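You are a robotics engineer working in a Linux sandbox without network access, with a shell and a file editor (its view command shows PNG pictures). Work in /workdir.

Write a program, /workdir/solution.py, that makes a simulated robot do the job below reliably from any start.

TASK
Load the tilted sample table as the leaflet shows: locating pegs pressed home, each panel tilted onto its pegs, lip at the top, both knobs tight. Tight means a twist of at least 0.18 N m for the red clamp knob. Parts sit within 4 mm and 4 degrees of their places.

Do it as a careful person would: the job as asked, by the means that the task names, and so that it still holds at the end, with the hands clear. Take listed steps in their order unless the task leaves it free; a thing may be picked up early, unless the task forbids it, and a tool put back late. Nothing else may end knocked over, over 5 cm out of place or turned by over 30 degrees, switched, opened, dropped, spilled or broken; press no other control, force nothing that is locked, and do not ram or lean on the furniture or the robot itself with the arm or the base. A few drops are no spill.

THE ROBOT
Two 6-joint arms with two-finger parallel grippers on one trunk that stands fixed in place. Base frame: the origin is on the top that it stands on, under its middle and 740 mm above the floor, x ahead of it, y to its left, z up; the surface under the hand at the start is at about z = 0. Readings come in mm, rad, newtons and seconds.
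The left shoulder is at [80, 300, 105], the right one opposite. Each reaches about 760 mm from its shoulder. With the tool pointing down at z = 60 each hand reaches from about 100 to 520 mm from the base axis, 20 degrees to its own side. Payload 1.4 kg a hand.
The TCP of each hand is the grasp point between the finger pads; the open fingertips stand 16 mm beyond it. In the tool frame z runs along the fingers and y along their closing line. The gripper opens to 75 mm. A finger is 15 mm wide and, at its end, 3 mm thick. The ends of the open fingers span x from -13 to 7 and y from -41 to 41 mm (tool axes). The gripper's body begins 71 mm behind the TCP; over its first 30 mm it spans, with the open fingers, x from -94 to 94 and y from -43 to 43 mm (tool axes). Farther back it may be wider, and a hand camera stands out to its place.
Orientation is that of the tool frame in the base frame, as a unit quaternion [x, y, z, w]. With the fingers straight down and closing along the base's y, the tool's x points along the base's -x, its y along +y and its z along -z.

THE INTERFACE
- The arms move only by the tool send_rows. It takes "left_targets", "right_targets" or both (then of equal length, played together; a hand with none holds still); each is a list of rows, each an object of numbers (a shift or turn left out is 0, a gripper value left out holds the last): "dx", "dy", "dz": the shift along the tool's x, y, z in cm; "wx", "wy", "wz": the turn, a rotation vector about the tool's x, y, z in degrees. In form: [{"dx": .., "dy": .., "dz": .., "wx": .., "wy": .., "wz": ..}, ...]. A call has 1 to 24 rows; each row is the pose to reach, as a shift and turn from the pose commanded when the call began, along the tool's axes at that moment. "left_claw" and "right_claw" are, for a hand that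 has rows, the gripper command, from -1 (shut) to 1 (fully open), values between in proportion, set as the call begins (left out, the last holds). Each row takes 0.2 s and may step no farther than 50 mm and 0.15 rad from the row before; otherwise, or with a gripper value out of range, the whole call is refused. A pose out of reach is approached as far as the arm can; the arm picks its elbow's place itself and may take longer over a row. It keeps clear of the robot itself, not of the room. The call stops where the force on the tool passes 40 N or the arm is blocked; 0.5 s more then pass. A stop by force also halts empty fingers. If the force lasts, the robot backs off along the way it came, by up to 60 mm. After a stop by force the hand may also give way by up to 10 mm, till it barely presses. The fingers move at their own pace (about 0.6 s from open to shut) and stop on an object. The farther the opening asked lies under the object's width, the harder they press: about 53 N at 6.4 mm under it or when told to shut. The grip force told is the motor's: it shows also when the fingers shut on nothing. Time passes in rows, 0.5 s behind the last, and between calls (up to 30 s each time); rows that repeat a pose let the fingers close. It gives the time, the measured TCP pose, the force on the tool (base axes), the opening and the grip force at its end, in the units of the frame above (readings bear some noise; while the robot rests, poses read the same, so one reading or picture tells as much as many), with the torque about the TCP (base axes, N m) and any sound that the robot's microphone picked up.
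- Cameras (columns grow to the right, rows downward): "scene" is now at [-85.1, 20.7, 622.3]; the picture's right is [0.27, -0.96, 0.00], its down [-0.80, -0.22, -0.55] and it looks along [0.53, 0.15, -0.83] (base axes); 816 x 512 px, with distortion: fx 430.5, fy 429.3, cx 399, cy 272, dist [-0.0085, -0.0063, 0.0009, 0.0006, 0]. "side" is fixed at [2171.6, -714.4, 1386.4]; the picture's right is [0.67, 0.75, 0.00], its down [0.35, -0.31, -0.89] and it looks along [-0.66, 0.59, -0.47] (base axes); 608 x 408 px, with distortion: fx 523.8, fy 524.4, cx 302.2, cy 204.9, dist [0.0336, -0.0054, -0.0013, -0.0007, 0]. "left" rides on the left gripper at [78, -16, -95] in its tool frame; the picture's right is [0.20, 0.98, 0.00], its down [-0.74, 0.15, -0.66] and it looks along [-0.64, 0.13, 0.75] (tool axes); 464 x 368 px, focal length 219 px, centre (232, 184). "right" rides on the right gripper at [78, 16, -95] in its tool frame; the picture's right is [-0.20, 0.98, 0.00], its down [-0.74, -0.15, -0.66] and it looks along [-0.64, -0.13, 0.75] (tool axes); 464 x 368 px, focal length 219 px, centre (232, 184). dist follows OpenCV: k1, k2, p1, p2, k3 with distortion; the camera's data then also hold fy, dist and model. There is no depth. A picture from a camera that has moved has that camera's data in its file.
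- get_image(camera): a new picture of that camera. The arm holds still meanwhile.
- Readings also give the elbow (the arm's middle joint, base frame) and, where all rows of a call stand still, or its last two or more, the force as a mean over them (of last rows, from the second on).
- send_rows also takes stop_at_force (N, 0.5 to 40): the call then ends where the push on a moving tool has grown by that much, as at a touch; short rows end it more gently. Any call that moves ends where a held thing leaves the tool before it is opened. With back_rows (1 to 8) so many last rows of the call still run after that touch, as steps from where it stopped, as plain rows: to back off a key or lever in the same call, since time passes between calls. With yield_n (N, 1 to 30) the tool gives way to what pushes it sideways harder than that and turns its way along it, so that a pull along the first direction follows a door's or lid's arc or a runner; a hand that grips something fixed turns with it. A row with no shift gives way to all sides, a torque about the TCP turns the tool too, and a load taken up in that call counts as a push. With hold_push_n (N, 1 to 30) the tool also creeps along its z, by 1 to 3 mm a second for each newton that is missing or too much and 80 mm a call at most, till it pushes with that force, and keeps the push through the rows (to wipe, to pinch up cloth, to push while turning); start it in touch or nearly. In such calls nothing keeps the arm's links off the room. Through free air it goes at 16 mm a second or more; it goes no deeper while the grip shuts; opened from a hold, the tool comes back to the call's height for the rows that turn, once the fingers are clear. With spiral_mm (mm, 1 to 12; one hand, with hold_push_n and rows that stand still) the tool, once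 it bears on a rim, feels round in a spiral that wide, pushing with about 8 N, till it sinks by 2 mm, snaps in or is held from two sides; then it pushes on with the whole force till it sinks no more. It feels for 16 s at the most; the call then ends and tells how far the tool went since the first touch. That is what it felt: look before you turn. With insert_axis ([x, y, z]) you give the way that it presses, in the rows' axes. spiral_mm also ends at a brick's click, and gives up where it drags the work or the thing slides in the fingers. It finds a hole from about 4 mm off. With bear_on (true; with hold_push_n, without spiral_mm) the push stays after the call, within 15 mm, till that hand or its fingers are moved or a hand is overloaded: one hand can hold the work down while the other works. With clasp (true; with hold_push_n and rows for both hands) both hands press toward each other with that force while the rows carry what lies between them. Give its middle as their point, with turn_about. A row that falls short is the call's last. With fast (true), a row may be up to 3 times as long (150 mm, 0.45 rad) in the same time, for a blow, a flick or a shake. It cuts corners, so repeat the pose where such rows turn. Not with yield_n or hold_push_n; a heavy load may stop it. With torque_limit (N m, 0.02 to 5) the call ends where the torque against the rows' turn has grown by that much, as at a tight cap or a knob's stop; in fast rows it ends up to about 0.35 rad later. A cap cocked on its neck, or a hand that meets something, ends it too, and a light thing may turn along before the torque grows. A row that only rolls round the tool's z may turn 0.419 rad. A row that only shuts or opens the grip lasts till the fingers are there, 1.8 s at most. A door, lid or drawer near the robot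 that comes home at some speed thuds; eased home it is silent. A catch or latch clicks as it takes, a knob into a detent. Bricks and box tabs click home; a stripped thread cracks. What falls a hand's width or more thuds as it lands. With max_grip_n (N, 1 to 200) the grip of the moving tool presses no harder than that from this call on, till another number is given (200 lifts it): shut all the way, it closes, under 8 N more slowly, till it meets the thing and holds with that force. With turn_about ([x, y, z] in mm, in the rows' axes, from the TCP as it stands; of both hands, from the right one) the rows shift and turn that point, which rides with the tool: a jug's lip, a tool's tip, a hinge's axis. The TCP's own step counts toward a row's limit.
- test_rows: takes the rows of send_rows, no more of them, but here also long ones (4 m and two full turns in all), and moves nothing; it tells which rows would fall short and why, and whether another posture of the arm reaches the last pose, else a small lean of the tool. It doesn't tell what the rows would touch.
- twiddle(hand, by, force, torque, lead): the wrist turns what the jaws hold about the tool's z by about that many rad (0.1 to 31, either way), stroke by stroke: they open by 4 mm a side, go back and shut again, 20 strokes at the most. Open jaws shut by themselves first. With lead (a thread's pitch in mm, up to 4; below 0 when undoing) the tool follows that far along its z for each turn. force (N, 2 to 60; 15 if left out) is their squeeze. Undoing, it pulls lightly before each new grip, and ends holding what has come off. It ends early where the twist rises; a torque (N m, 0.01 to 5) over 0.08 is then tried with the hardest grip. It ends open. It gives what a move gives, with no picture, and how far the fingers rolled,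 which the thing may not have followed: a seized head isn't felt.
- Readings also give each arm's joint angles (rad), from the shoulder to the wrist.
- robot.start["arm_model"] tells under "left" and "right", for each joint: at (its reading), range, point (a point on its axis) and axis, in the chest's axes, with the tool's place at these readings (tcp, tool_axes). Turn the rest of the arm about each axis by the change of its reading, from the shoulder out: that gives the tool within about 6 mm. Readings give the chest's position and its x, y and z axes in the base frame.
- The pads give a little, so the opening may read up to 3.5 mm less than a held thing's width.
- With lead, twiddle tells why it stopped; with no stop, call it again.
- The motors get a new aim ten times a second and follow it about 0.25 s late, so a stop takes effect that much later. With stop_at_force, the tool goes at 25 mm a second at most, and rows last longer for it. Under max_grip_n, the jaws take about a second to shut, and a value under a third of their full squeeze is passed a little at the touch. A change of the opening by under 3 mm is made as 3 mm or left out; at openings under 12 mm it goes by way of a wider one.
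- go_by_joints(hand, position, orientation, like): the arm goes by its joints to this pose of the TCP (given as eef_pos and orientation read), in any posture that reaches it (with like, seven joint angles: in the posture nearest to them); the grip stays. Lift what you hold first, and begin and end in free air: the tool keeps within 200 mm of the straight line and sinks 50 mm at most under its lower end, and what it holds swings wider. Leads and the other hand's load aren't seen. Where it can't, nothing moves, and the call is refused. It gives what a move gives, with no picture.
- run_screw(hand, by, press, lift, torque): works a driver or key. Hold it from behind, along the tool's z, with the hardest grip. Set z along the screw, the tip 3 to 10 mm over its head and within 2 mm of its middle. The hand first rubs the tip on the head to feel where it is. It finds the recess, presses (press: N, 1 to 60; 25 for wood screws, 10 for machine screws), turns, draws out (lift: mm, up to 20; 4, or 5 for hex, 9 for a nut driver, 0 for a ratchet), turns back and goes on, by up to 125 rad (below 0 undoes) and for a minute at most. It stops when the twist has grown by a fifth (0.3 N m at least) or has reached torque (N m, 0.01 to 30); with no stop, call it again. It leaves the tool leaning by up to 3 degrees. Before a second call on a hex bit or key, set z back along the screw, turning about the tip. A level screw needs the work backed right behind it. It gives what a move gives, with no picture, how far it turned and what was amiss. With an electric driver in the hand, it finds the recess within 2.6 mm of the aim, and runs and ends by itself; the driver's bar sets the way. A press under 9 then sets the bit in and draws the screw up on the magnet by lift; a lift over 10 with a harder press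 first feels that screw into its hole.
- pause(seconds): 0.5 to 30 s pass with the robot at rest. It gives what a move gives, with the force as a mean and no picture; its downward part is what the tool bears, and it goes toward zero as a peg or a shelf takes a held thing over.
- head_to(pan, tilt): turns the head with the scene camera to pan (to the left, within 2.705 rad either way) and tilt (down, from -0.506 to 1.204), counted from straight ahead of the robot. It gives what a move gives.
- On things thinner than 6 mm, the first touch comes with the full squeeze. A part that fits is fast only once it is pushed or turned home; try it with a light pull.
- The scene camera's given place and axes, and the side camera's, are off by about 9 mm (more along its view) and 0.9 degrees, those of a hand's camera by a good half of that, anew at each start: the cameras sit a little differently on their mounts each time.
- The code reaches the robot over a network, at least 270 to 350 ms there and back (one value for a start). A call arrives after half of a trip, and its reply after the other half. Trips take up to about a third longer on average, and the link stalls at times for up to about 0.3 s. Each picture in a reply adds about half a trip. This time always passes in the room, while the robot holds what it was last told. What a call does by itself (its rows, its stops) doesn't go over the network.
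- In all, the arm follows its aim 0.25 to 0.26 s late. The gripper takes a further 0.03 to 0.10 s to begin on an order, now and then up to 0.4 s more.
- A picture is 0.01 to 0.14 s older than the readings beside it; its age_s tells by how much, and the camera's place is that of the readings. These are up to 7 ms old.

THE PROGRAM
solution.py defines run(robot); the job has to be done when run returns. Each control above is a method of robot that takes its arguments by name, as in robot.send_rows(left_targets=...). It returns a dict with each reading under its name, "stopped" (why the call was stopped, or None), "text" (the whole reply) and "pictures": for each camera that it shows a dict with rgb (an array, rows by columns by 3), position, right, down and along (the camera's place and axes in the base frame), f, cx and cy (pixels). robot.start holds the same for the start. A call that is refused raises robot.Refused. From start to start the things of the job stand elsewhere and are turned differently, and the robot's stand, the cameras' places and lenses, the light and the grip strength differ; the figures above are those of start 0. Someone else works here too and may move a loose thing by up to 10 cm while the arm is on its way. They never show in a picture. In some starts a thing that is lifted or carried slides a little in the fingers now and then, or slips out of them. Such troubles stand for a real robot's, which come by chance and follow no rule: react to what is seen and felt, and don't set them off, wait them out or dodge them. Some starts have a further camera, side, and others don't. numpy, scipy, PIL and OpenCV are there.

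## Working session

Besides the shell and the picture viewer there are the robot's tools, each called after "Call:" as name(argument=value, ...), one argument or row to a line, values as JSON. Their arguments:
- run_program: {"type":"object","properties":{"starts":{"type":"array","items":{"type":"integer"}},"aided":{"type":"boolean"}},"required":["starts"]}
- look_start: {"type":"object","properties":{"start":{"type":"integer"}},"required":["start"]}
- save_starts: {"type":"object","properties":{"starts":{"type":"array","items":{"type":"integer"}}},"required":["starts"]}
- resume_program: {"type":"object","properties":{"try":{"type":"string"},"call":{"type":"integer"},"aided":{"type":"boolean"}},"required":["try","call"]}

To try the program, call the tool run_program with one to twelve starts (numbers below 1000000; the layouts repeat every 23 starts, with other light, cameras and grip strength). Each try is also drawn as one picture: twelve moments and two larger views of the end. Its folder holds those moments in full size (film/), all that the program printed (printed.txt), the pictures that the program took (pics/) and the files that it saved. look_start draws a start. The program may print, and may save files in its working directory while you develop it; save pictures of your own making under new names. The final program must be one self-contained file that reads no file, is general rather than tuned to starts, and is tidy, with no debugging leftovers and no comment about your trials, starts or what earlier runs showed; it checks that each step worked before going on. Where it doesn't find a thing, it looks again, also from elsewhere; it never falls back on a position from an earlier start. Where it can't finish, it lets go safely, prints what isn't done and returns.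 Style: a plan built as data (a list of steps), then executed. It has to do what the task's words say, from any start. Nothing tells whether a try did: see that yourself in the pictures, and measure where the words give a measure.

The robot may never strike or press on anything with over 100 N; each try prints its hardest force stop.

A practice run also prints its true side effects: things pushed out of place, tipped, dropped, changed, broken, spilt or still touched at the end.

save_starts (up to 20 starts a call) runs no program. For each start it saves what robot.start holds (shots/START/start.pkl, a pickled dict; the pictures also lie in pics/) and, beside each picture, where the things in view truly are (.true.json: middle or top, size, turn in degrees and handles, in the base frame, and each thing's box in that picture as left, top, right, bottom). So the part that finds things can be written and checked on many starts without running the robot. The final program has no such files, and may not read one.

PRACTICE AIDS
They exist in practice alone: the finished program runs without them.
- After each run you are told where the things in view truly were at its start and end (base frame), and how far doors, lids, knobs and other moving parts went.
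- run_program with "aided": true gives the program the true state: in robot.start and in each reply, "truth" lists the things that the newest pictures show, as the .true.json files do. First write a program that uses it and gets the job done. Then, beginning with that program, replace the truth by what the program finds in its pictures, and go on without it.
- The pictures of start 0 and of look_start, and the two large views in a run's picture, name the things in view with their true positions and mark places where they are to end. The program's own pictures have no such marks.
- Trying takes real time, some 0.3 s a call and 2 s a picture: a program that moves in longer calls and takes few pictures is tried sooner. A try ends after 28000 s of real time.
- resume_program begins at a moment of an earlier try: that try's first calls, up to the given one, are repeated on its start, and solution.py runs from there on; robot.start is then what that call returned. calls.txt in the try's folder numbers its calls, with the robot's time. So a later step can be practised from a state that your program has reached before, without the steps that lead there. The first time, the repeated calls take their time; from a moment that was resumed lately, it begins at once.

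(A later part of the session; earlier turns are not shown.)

Call:
run_program(
  starts=[186,187,188,189,190,191,192,193,194,195,196],
)

```text
start 186: the program ran to its end; ended at 1463 s after 682 calls; force stops 0; side effects: none; picture: runs/058_start186/film.png
truly, at the start (base frame, mm): silver sample panel middle [270.0, 357.0, 41.0], turned -85.0 degrees; gold sample panel middle [486.0, 462.0, 41.0], turned -99.0 degrees; black sample panel middle [609.0, -66.0, 41.0], turned -91.0 degrees; white locating peg middle [312.0, -46.0, 10.0], turned -161.0 degrees; white locating peg middle [114.0, -56.0, 10.0], turned 158.0 degrees; white locating peg middle [439.0, -116.0, 10.0], turned 97.0 degrees; white locating peg middle [209.0, -175.0, 10.0], turned 91.0 degrees; white locating peg middle [342.0, -222.0, 25.0], turned -90.0 degrees; red clamp knob middle [428.0, -207.0, 13.0], turned 49.0 degrees; red clamp knob middle [425.0, -274.0, 13.0], turned 169.0 degrees; panel rest middle [270.0, 357.0, 15.0], turned -85.0 degrees; peg block middle [315.0, -170.0, 10.0], turned -90.0 degrees; panel rest middle [486.0, 462.0, 15.0], turned -99.0 degrees; panel rest middle [609.0, -66.0, 15.0], turned -91.0 degrees; batch tag carton middle [750.0, -485.0, 45.0], turned -101.0 degrees
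truly, at the end (base frame, mm): silver sample panel middle [432.0, 24.0, 133.0], turned -90.0 degrees; gold sample panel middle [432.0, 278.0, 133.0], turned -90.0 degrees; black sample panel middle [432.0, 150.0, 133.0], turned -90.0 degrees; white locating peg middle [378.0, 119.0, 67.0], turned -95.0 degrees; white locating peg middle [378.0, 245.0, 67.0], turned -93.0 degrees; white locating peg middle [379.0, 181.0, 67.0], turned 95.0 degrees; white locating peg middle [378.0, 307.0, 67.0], turned -98.0 degrees; white locating peg middle [378.0, 55.0, 67.0], turned -58.0 degrees; white locating peg middle [379.0, -7.0, 67.0], turned -51.0 degrees; red clamp knob middle [433.0, 87.0, 139.0], turned 51.0 degrees; red clamp knob middle [433.0, 213.0, 139.0], turned -178.0 degrees; panel rest middle [270.0, 357.0, 15.0], turned -85.0 degrees; panel rest middle [486.0, 462.0, 15.0], turned -99.0 degrees; peg block middle [315.0, -170.0, 10.0], turned -90.0 degrees
Setback in "press peg 3 home": the peg does not lie as it was seen.
Setback in "tilt the black panel onto its pegs": the black panel slipped from the right hand.
The table is loaded.

start 187: the program ran to its end; ended at 1200 s after 560 calls; force stops 0; side effects: none; picture: runs/058_start187/film.png
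truly, at the start (base frame, mm): silver sample panel middle [194.0, 399.0, 41.0], turned -81.0 degrees; gold sample panel middle [388.0, 459.0, 41.0], turned -76.0 degrees; black sample panel middle [527.0, -164.0, 41.0], turned -90.0 degrees; white locating peg middle [217.0, -26.0, 10.0], turned 98.0 degrees; white locating peg middle [163.0, -80.0, 10.0], turned 14.0 degrees; white locating peg middle [138.0, -186.0, 10.0], turned 138.0 degrees; white locating peg middle [292.0, -220.0, 25.0], turned -90.0 degrees; white locating peg middle [314.0, -396.0, 10.0], turned -49.0 degrees; white locating peg middle [292.0, -272.0, 25.0], turned -90.0 degrees; red clamp knob middle [413.0, -219.0, 13.0], turned -103.0 degrees; red clamp knob middle [457.0, -348.0, 13.0], turned -97.0 degrees; peg block middle [265.0, -220.0, 10.0], turned -90.0 degrees; panel rest middle [194.0, 399.0, 15.0], turned -81.0 degrees; panel rest middle [527.0, -164.0, 15.0], turned -90.0 degrees; panel rest middle [388.0, 459.0, 15.0], turned -76.0 degrees; batch tag carton middle [700.0, -535.0, 45.0], turned -101.0 degrees
truly, at the end (base frame, mm): silver sample panel middle [382.0, -25.0, 133.0], turned -90.0 degrees; gold sample panel middle [382.0, 226.0, 133.0], turned -90.0 degrees; black sample panel middle [382.0, 99.0, 133.0], turned -90.0 degrees; white locating peg middle [329.0, 131.0, 67.0], turned 74.0 degrees; white locating peg middle [329.0, 195.0, 67.0], turned -123.0 degrees; white locating peg middle [329.0, 69.0, 67.0], turned -76.0 degrees; white locating peg middle [328.0, 5.0, 67.0], turned -70.0 degrees; white locating peg middle [329.0, 257.0, 67.0], turned 42.0 degrees; white locating peg middle [329.0, -57.0, 67.0], turned -69.0 degrees; red clamp knob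 middle [383.0, 163.0, 139.0], turned -124.0 degrees; red clamp knob middle [383.0, 37.0, 139.0], turned -167.0 degrees; panel rest middle [194.0, 399.0, 15.0], turned -81.0 degrees; panel rest middle [387.0, 459.0, 15.0], turned -76.0 degrees; peg block middle [265.0, -220.0, 10.0], turned -90.0 degrees
Setback in "press peg 1 home": the peg does not lie as it was seen.
The table is loaded.

start 188: the program ran to its end; ended at 1277 s after 598 calls; force stops 0; side effects: none; picture: runs/058_start188/film.png
truly, at the start (base frame, mm): silver sample panel middle [245.0, 388.0, 41.0], turned -82.0 degrees; gold sample panel middle [490.0, 429.0, 41.0], turned -79.0 degrees; black sample panel middle [549.0, -188.0, 41.0], turned -80.0 degrees; white locating peg middle [199.0, 18.0, 10.0], turned -46.0 degrees; white locating peg middle [203.0, -142.0, 10.0], turned 56.0 degrees; white locating peg middle [326.0, -161.0, 25.0], turned -90.0 degrees; white locating peg middle [171.0, -227.0, 10.0], turned -54.0 degrees; white locating peg middle [405.0, -174.0, 10.0], turned -93.0 degrees; red clamp knob middle [524.0, -305.0, 13.0], turned -75.0 degrees; red clamp knob middle [341.0, -320.0, 13.0], turned 24.0 degrees; peg block middle [299.0, -161.0, 10.0], turned -90.0 degrees; panel rest middle [490.0, 429.0, 15.0], turned -79.0 degrees; panel rest middle [549.0, -188.0, 15.0], turned -80.0 degrees; panel rest middle [245.0, 388.0, 15.0], turned -82.0 degrees; batch tag carton middle [750.0, -485.0, 45.0], turned -101.0 degrees
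truly, at the end (base frame, mm): silver sample panel middle [432.0, 25.0, 133.0], turned -90.0 degrees; gold sample panel middle [432.0, 277.0, 133.0], turned -90.0 degrees; black sample panel middle [432.0, 151.0, 133.0], turned -90.0 degrees; white locating peg middle [379.0, 119.0, 67.0], turned -89.0 degrees; white locating peg middle [379.0, 181.0, 67.0], turned -104.0 degrees; white locating peg middle [379.0, 245.0, 67.0], turned -84.0 degrees; white locating peg middle [378.0, -7.0, 67.0], turned -52.0 degrees; white locating peg middle [379.0, 55.0, 67.0], turned -57.0 degrees; white locating peg middle [378.0, 307.0, 67.0], turned -97.0 degrees; red clamp knob middle [433.0, 87.0, 139.0], turned 87.0 degrees; red clamp knob middle [433.0, 213.0, 139.0], turned 45.0 degrees; panel rest middle [245.0, 388.0, 15.0], turned -82.0 degrees; panel rest middle [491.0, 429.0, 15.0], turned -78.0 degrees; peg block middle [299.0, -161.0, 10.0], turned -90.0 degrees
The table is loaded.

start 189: the program ran to its end; ended at 1337 s after 612 calls; force stops 0; side effects: none; picture: runs/058_start189/film.png
truly, at the start (base frame, mm): silver sample panel middle [206.0, 397.0, 41.0], turned -68.0 degrees; gold sample panel middle [407.0, 415.0, 41.0], turned -81.0 degrees; black sample panel middle [492.0, -116.0, 41.0], turned -97.0 degrees; white locating peg middle [266.0, -13.0, 10.0], turned -125.0 degrees; white locating peg middle [258.0, 64.0, 10.0], turned -144.0 degrees; white locating peg middle [78.0, -69.0, 10.0], turned -8.0 degrees; white locating peg middle [342.0, -170.0, 25.0], turned -90.0 degrees; white locating peg middle [406.0, -315.0, 10.0], turned 162.0 degrees; white locating peg middle [342.0, -222.0, 25.0], turned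 -90.0 degrees; red clamp knob middle [275.0, -368.0, 13.0], turned -121.0 degrees; red clamp knob middle [423.0, -381.0, 13.0], turned 177.0 degrees; panel rest middle [206.0, 397.0, 15.0], turned -68.0 degrees; panel rest middle [407.0, 415.0, 15.0], turned -81.0 degrees; peg block middle [315.0, -170.0, 10.0], turned -90.0 degrees; panel rest middle [492.0, -116.0, 15.0], turned -97.0 degrees; batch tag carton middle [750.0, -485.0, 45.0], turned -101.0 degrees
truly, at the end (base frame, mm): silver sample panel middle [432.0, 25.0, 133.0], turned -90.0 degrees; gold sample panel middle [432.0, 278.0, 133.0], turned -90.0 degrees; black sample panel middle [432.0, 152.0, 133.0], turned -90.0 degrees; white locating peg middle [378.0, 181.0, 67.0], turned -118.0 degrees; white locating peg middle [378.0, 245.0, 67.0], turned -104.0 degrees; white locating peg middle [378.0, 307.0, 67.0], turned -103.0 degrees; white locating peg middle [378.0, 55.0, 67.0], turned -52.0 degrees; white locating peg middle [378.0, 119.0, 67.0], turned -99.0 degrees; white locating peg middle [379.0, -7.0, 67.0], turned -41.0 degrees; red clamp knob middle [433.0, 213.0, 139.0], turned -94.0 degrees; red clamp knob middle [433.0, 87.0, 139.0], turned -143.0 degrees; panel rest middle [206.0, 397.0, 15.0], turned -68.0 degrees; panel rest middle [407.0, 415.0, 15.0], turned -81.0 degrees; peg block middle [314.0, -170.0, 10.0], turned -90.0 degrees
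Setback in "press peg 1 home": the left arm was stopped: out of reach.
The table is loaded.

start 190: the program ran to its end; ended at 1465 s after 695 calls; force stops 0; side effects: none; picture: runs/058_start190/film.png
truly, at the start (base frame, mm): silver sample panel middle [230.0, 402.0, 41.0], turned -71.0 degrees; gold sample panel middle [447.0, 410.0, 41.0], turned -92.0 degrees; black sample panel middle [506.0, -208.0, 41.0], turned -59.0 degrees; white locating peg middle [200.0, -51.0, 10.0], turned 174.0 degrees; white locating peg middle [356.0, -206.0, 10.0], turned -101.0 degrees; white locating peg middle [109.0, -140.0, 10.0], turned 175.0 degrees; white locating peg middle [292.0, -220.0, 25.0], turned -90.0 degrees; white locating peg middle [158.0, -255.0, 10.0], turned 142.0 degrees; white locating peg middle [258.0, -326.0, 10.0], turned -21.0 degrees; red clamp knob middle [317.0, -409.0, 13.0], turned -74.0 degrees; red clamp knob middle [562.0, -372.0, 13.0], turned -44.0 degrees; panel rest middle [230.0, 402.0, 15.0], turned -71.0 degrees; panel rest middle [506.0, -208.0, 15.0], turned -59.0 degrees; peg block middle [265.0, -220.0, 10.0], turned -90.0 degrees; panel rest middle [447.0, 410.0, 15.0], turned -92.0 degrees; batch tag carton middle [700.0, -535.0, 45.0], turned -101.0 degrees
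truly, at the end (base frame, mm): silver sample panel middle [382.0, -25.0, 133.0], turned -90.0 degrees; gold sample panel middle [382.0, 228.0, 133.0], turned -90.0 degrees; black sample panel middle [382.0, 101.0, 133.0], turned -90.0 degrees; white locating peg middle [328.0, 131.0, 67.0], turned 42.0 degrees; white locating peg middle [328.0, 257.0, 67.0], turned 64.0 degrees; white locating peg middle [328.0, 5.0, 67.0], turned 104.0 degrees; white locating peg middle [328.0, -57.0, 67.0], turned 164.0 degrees; white locating peg middle [328.0, 69.0, 67.0], turned 97.0 degrees; white locating peg middle [328.0, 195.0, 67.0], turned 26.0 degrees; red clamp knob middle [383.0, 163.0, 139.0], turned -56.0 degrees; red clamp knob middle [383.0, 37.0, 139.0], turned -72.0 degrees; panel rest middle [230.0, 402.0, 15.0], turned -71.0 degrees; panel rest middle [447.0, 410.0, 15.0], turned -92.0 degrees; peg block middle [265.0, -220.0, 10.0], turned -90.0 degrees
Setback in "tilt the black panel onto its pegs": out of reach for the right arm.
Setback in "tighten the right knob": the fingers missed the knob.
The table is loaded.

start 191: the program ran to its end; ended at 1245 s after 570 calls; force stops 0; side effects: none; picture: runs/058_start191/film.png
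truly, at the start (base frame, mm): silver sample panel middle [197.0, 422.0, 41.0], turned -113.0 degrees; gold sample panel middle [414.0, 425.0, 41.0], turned -108.0 degrees; black sample panel middle [560.0, -96.0, 41.0], turned -74.0 degrees; white locating peg middle [159.0, -30.0, 10.0], turned 130.0 degrees; white locating peg middle [260.0, -20.0, 25.0], turned -90.0 degrees; white locating peg middle [282.0, -205.0, 10.0], turned -5.0 degrees; white locating peg middle [260.0, -72.0, 25.0], turned -90.0 degrees; white locating peg middle [206.0, -123.0, 25.0], turned -90.0 degrees; white locating peg middle [295.0, -135.0, 10.0], turned -31.0 degrees; red clamp knob middle [465.0, -337.0, 13.0], turned -37.0 degrees; red clamp knob middle [547.0, -264.0, 13.0], turned 41.0 degrees; panel rest middle [197.0, 422.0, 15.0], turned -113.0 degrees; panel rest middle [414.0, 425.0, 15.0], turned -108.0 degrees; panel rest middle [560.0, -96.0, 15.0], turned -74.0 degrees; peg block middle [233.0, -71.0, 10.0], turned -90.0 degrees; batch tag carton middle [700.0, -485.0, 45.0], turned -101.0 degrees
truly, at the end (base frame, mm): silver sample panel middle [382.0, 22.0, 133.0], turned -90.0 degrees; gold sample panel middle [382.0, 274.0, 133.0], turned -90.0 degrees; black sample panel middle [382.0, 151.0, 133.0], turned -90.0 degrees; white locating peg middle [328.0, 181.0, 67.0], turned 110.0 degrees; white locating peg middle [329.0, 119.0, 67.0], turned -83.0 degrees; white locating peg middle [329.0, 245.0, 67.0], turned -72.0 degrees; white locating peg middle [329.0, -7.0, 67.0], turned -69.0 degrees; white locating peg middle [329.0, 55.0, 67.0], turned -120.0 degrees; white locating peg middle [329.0, 307.0, 67.0], turned -47.0 degrees; red clamp knob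 middle [383.0, 213.0, 139.0], turned -35.0 degrees; red clamp knob middle [383.0, 87.0, 139.0], turned -142.0 degrees; panel rest middle [197.0, 422.0, 15.0], turned -113.0 degrees; panel rest middle [415.0, 425.0, 15.0], turned -107.0 degrees
The table is loaded.

start 192: the program ran to its end; ended at 1488 s after 683 calls; force stops 0; side effects: none; picture: runs/058_start192/film.png
truly, at the start (base frame, mm): silver sample panel middle [227.0, 288.0, 41.0], turned -74.0 degrees; gold sample panel middle [460.0, 451.0, 41.0], turned -61.0 degrees; black sample panel middle [597.0, -160.0, 41.0], turned -108.0 degrees; white locating peg middle [391.0, -164.0, 10.0], turned -97.0 degrees; white locating peg middle [136.0, -178.0, 10.0], turned 123.0 degrees; white locating peg middle [378.0, -272.0, 10.0], turned -27.0 degrees; white locating peg middle [200.0, -215.0, 10.0], turned 90.0 degrees; white locating peg middle [372.0, -320.0, 10.0], turned 0.0 degrees; red clamp knob middle [540.0, -397.0, 13.0], turned 129.0 degrees; red clamp knob middle [444.0, -341.0, 13.0], turned -8.0 degrees; peg block middle [315.0, -220.0, 10.0], turned -90.0 degrees; panel rest middle [227.0, 288.0, 15.0], turned -74.0 degrees; panel rest middle [460.0, 451.0, 15.0], turned -61.0 degrees; panel rest middle [597.0, -160.0, 15.0], turned -108.0 degrees; leaflet middle [712.0, 538.0, 133.0], turned -95.0 degrees; batch tag carton middle [750.0, -535.0, 45.0], turned -101.0 degrees
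truly, at the end (base frame, mm): silver sample panel middle [432.0, -25.0, 133.0], turned -90.0 degrees; gold sample panel middle [432.0, 227.0, 133.0], turned -90.0 degrees; black sample panel middle [432.0, 99.0, 133.0], turned -90.0 degrees; white locating peg middle [379.0, -57.0, 67.0], turned 112.0 degrees; white locating peg middle [379.0, 69.0, 67.0], turned 80.0 degrees; white locating peg middle [379.0, 195.0, 67.0], turned 44.0 degrees; white locating peg middle [379.0, 257.0, 67.0], turned -75.0 degrees; white locating peg middle [378.0, 131.0, 67.0], turned -85.0 degrees; white locating peg middle [379.0, 5.0, 67.0], turned -56.0 degrees; red clamp knob middle [433.0, 37.0, 139.0], turned -70.0 degrees; red clamp knob middle [433.0, 163.0, 139.0], turned 21.0 degrees; panel rest middle [227.0, 288.0, 15.0], turned -74.0 degrees; panel rest middle [460.0, 451.0, 15.0], turned -61.0 degrees; peg block middle [315.0, -220.0, 10.0], turned -90.0 degrees
Setback in "press peg 6 home": the fingers missed the peg.
Setback in "press peg 5 home": the peg does not lie as it was seen.
The table is loaded.

start 193: the program ran to its end; ended at 1354 s after 608 calls; force stops 0; side effects: none; picture: runs/058_start193/film.png
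truly, at the start (base frame, mm): silver sample panel middle [242.0, 275.0, 41.0], turned -82.0 degrees; gold sample panel middle [457.0, 330.0, 41.0], turned -73.0 degrees; black sample panel middle [497.0, -208.0, 41.0], turned -91.0 degrees; white locating peg middle [234.0, -99.0, 10.0], turned 110.0 degrees; white locating peg middle [386.0, -215.0, 10.0], turned -118.0 degrees; white locating peg middle [137.0, -150.0, 10.0], turned -109.0 degrees; white locating peg middle [342.0, -270.0, 25.0], turned -90.0 degrees; white locating peg middle [288.0, -322.0, 25.0], turned -90.0 degrees; white locating peg middle [475.0, -346.0, 10.0], turned 83.0 degrees; red clamp knob middle [544.0, -307.0, 13.0], turned -88.0 degrees; red clamp knob middle [574.0, -433.0, 13.0], turned 37.0 degrees; panel rest middle [242.0, 275.0, 15.0], turned -82.0 degrees; peg block middle [315.0, -270.0, 10.0], turned -90.0 degrees; panel rest middle [497.0, -208.0, 15.0], turned -91.0 degrees; panel rest middle [457.0, 330.0, 15.0], turned -73.0 degrees; leaflet middle [713.0, 484.0, 133.0], turned -94.0 degrees
truly, at the end (base frame, mm): silver sample panel middle [432.0, -76.0, 133.0], turned -90.0 degrees; gold sample panel middle [432.0, 178.0, 133.0], turned -90.0 degrees; black sample panel middle [432.0, 51.0, 133.0], turned -90.0 degrees; white locating peg middle [379.0, 19.0, 67.0], turned -62.0 degrees; white locating peg middle [379.0, 207.0, 67.0], turned 46.0 degrees; white locating peg middle [379.0, 145.0, 67.0], turned -102.0 degrees; white locating peg middle [379.0, -45.0, 67.0], turned 179.0 degrees; white locating peg middle [379.0, -107.0, 67.0], turned -28.0 degrees; white locating peg middle [379.0, 81.0, 67.0], turned -52.0 degrees; red clamp knob middle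 [433.0, 113.0, 139.0], turned 79.0 degrees; red clamp knob middle [433.0, -13.0, 139.0], turned 55.0 degrees; panel rest middle [242.0, 275.0, 15.0], turned -82.0 degrees; peg block middle [314.0, -270.0, 10.0], turned -90.0 degrees; panel rest middle [456.0, 329.0, 15.0], turned -73.0 degrees; panel rest middle [497.0, -209.0, 15.0], turned -91.0 degrees
Setback in "start the right knob": the knob does not lie as it was seen.
The table is loaded.

start 194: the program ran to its end; ended at 1247 s after 590 calls; force stops 0; side effects: none; picture: runs/058_start194/film.png
truly, at the start (base frame, mm): silver sample panel middle [264.0, 364.0, 41.0], turned -60.0 degrees; gold sample panel middle [479.0, 417.0, 41.0], turned -97.0 degrees; black sample panel middle [584.0, -175.0, 41.0], turned -119.0 degrees; white locating peg middle [175.0, -114.0, 10.0], turned 76.0 degrees; white locating peg middle [228.0, -125.0, 10.0], turned 12.0 degrees; white locating peg middle [346.0, -176.0, 25.0], turned -88.0 degrees; white locating peg middle [120.0, -149.0, 10.0], turned 174.0 degrees; white locating peg middle [348.0, -228.0, 25.0], turned -88.0 degrees; red clamp knob middle [448.0, -151.0, 13.0], turned -144.0 degrees; red clamp knob middle [422.0, -306.0, 13.0], turned -99.0 degrees; peg block middle [319.0, -177.0, 10.0], turned -88.0 degrees; panel rest middle [264.0, 364.0, 15.0], turned -60.0 degrees; panel rest middle [479.0, 417.0, 15.0], turned -97.0 degrees; panel rest middle [584.0, -175.0, 15.0], turned -119.0 degrees; batch tag carton middle [750.0, -485.0, 45.0], turned -101.0 degrees
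truly, at the end (base frame, mm): silver sample panel middle [432.0, 24.0, 133.0], turned -90.0 degrees; gold sample panel middle [432.0, 275.0, 133.0], turned -90.0 degrees; black sample panel middle [432.0, 152.0, 133.0], turned -90.0 degrees; white locating peg middle [379.0, 245.0, 67.0], turned 76.0 degrees; white locating peg middle [379.0, 307.0, 67.0], turned 66.0 degrees; white locating peg middle [379.0, 181.0, 67.0], turned -120.0 degrees; white locating peg middle [378.0, 55.0, 67.0], turned -50.0 degrees; white locating peg middle [378.0, 119.0, 67.0], turned -97.0 degrees; white locating peg middle [378.0, -7.0, 67.0], turned -38.0 degrees; red clamp knob middle [433.0, 87.0, 139.0], turned -18.0 degrees; red clamp knob middle [433.0, 213.0, 139.0], turned -74.0 degrees; panel rest middle [264.0, 364.0, 15.0], turned -60.0 degrees; panel rest middle [481.0, 417.0, 15.0], turned -96.0 degrees; peg block middle [319.0, -177.0, 10.0], turned -88.0 degrees
The table is loaded.

start 195: the program ran to its end; ended at 1227 s after 574 calls; force stops 0; side effects: none; picture: runs/058_start195/film.png
truly, at the start (base frame, mm): silver sample panel middle [233.0, 424.0, 41.0], turned -110.0 degrees; gold sample panel middle [437.0, 433.0, 41.0], turned -74.0 degrees; black sample panel middle [541.0, -150.0, 41.0], turned -106.0 degrees; white locating peg middle [213.0, -12.0, 10.0], turned 122.0 degrees; white locating peg middle [292.0, -168.0, 25.0], turned -90.0 degrees; white locating peg middle [133.0, -91.0, 10.0], turned 31.0 degrees; white locating peg middle [292.0, -220.0, 25.0], turned -90.0 degrees; white locating peg middle [235.0, -337.0, 10.0], turned 25.0 degrees; white locating peg middle [292.0, -272.0, 25.0], turned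 -90.0 degrees; red clamp knob middle [303.0, -374.0, 13.0], turned 168.0 degrees; red clamp knob middle [528.0, -396.0, 13.0], turned -120.0 degrees; peg block middle [265.0, -220.0, 10.0], turned -90.0 degrees; panel rest middle [233.0, 424.0, 15.0], turned -110.0 degrees; panel rest middle [437.0, 433.0, 15.0], turned -74.0 degrees; panel rest middle [541.0, -150.0, 15.0], turned -106.0 degrees; batch tag carton middle [700.0, -535.0, 45.0], turned -101.0 degrees
truly, at the end (base frame, mm): silver sample panel middle [382.0, -25.0, 133.0], turned -90.0 degrees; gold sample panel middle [382.0, 228.0, 133.0], turned -90.0 degrees; black sample panel middle [382.0, 101.0, 133.0], turned -90.0 degrees; white locating peg middle [328.0, 195.0, 67.0], turned 62.0 degrees; white locating peg middle [329.0, 5.0, 67.0], turned -51.0 degrees; white locating peg middle [329.0, 131.0, 67.0], turned 76.0 degrees; white locating peg middle [328.0, 69.0, 67.0], turned -75.0 degrees; white locating peg middle [329.0, 257.0, 67.0], turned -93.0 degrees; white locating peg middle [328.0, -57.0, 67.0], turned -69.0 degrees; red clamp knob middle [383.0, 163.0, 139.0], turned 163.0 degrees; red clamp knob middle [383.0, 37.0, 139.0], turned -128.0 degrees; panel rest middle [233.0, 424.0, 15.0], turned -110.0 degrees; panel rest middle [437.0, 433.0, 15.0], turned -75.0 degrees; peg block middle [264.0, -220.0, 10.0], turned -90.0 degrees
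The table is loaded.

start 196: the program ran to its end; ended at 1308 s after 607 calls; force stops 0; side effects: none; picture: runs/058_start196/film.png
truly, at the start (base frame, mm): silver sample panel middle [255.0, 355.0, 41.0], turned -128.0 degrees; gold sample panel middle [471.0, 330.0, 41.0], turned -99.0 degrees; black sample panel middle [504.0, -269.0, 41.0], turned -90.0 degrees; white locating peg middle [305.0, -61.0, 10.0], turned 173.0 degrees; white locating peg middle [254.0, -101.0, 10.0], turned 62.0 degrees; white locating peg middle [195.0, -205.0, 25.0], turned -79.0 degrees; white locating peg middle [369.0, -246.0, 10.0], turned 48.0 degrees; white locating peg middle [204.0, -256.0, 25.0], turned -79.0 degrees; white locating peg middle [257.0, -246.0, 25.0], turned -79.0 degrees; red clamp knob middle [435.0, -377.0, 13.0], turned -170.0 degrees; red clamp knob middle [703.0, -395.0, 13.0], turned -41.0 degrees; panel rest middle [471.0, 330.0, 15.0], turned -99.0 degrees; panel rest middle [504.0, -269.0, 15.0], turned -90.0 degrees; panel rest middle [255.0, 355.0, 15.0], turned -128.0 degrees; peg block middle [221.0, -200.0, 10.0], turned -79.0 degrees; leaflet middle [723.0, 422.0, 133.0], turned -89.0 degrees
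truly, at the end (base frame, mm): silver sample panel middle [432.0, -76.0, 133.0], turned -90.0 degrees; gold sample panel middle [432.0, 177.0, 133.0], turned -90.0 degrees; black sample panel middle [432.0, 51.0, 133.0], turned -90.0 degrees; white locating peg middle [379.0, 145.0, 67.0], turned -91.0 degrees; white locating peg middle [379.0, 207.0, 67.0], turned -80.0 degrees; white locating peg middle [379.0, -45.0, 67.0], turned -111.0 degrees; white locating peg middle [379.0, 81.0, 67.0], turned -76.0 degrees; white locating peg middle [379.0, 19.0, 67.0], turned -97.0 degrees; white locating peg middle [378.0, -107.0, 67.0], turned -40.0 degrees; red clamp knob middle [433.0, 113.0, 139.0], turned -128.0 degrees; red clamp knob middle [433.0, -13.0, 139.0], turned 37.0 degrees; panel rest middle [255.0, 355.0, 15.0], turned -128.0 degrees; peg block middle [221.0, -200.0, 10.0], turned -79.0 degrees; panel rest middle [471.0, 330.0, 15.0], turned -99.0 degrees; panel rest middle [504.0, -269.0, 15.0], turned -90.0 degrees
The table is loaded.
```

```bash
cd /workdir && md5sum solution.py runs/057_start174/solution.py runs/058_start196/solution.py; cat runs/05[78]_start*/printed.txt | sed 's/Setback in "[^"]*": //' | sort | uniq -c | sort -rn; grep -l Setback runs/05[78]_start*/printed.txt | wc -l; grep -l "missed" runs/05[78]_start*/printed.txt; ls runs/058_start186/pics | tail -50 | tr '\n' ' '
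```

```text
3c6d3fa2bf74d137a0040083938221ef  solution.py
3c6d3fa2bf74d137a0040083938221ef  runs/057_start174/solution.py
3c6d3fa2bf74d137a0040083938221ef  runs/058_start196/solution.py
     23 The table is loaded.
      7 the right arm was stopped: out of reach.
      7 the peg does not lie as it was seen.
      3 the right hand cannot get at the peg.
      3 the knob does not lie as it was seen.
      3 the fingers missed the knob.
      2 the fingers missed the peg.
      2 out of reach for the right arm.
      1 the left arm was stopped: out of reach.
      1 the black panel slipped from the right hand.
13
runs/057_start175/printed.txt
runs/057_start177/printed.txt
runs/057_start179/printed.txt
runs/058_start190/printed.txt
runs/058_start192/printed.txt
401_right.json 401_right.png 415_right.json 415_right.png 420_right.json 420_right.png 423_right.json 423_right.png 434_right.json 434_right.png 436_right.json 436_right.png 447_right.json 447_right.png 451_right.json 451_right.png 455_left.json 455_left.png 457_left.json 457_left.png 465_left.json 465_left.png 467_left.json 467_left.png 477_left.json 477_left.png 481_left.json 481_left.png 484_right.json 484_right.png 496_right.json 496_right.png 499_left.json 499_left.png 506_left.json 506_left.png 527_left.json 527_left.png 604_right.json 604_right.png 617_right.json 617_right.png 620_left.json 620_left.png 628_left.json 628_left.png 664_left.json 664_left.png 741_left.json 741_left.png 
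```

View /workdir/runs/058_start186/film.png

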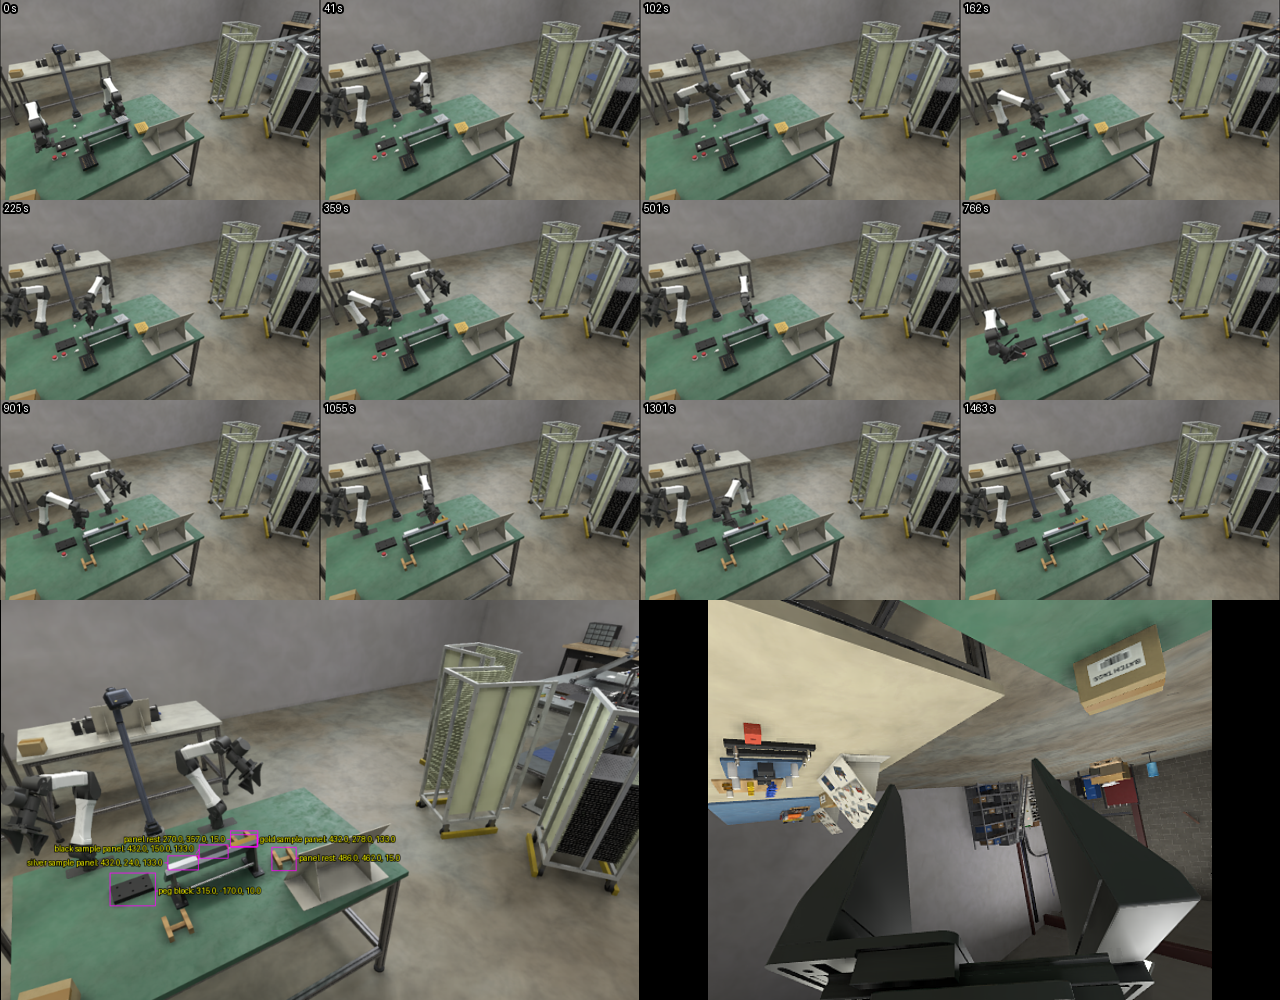

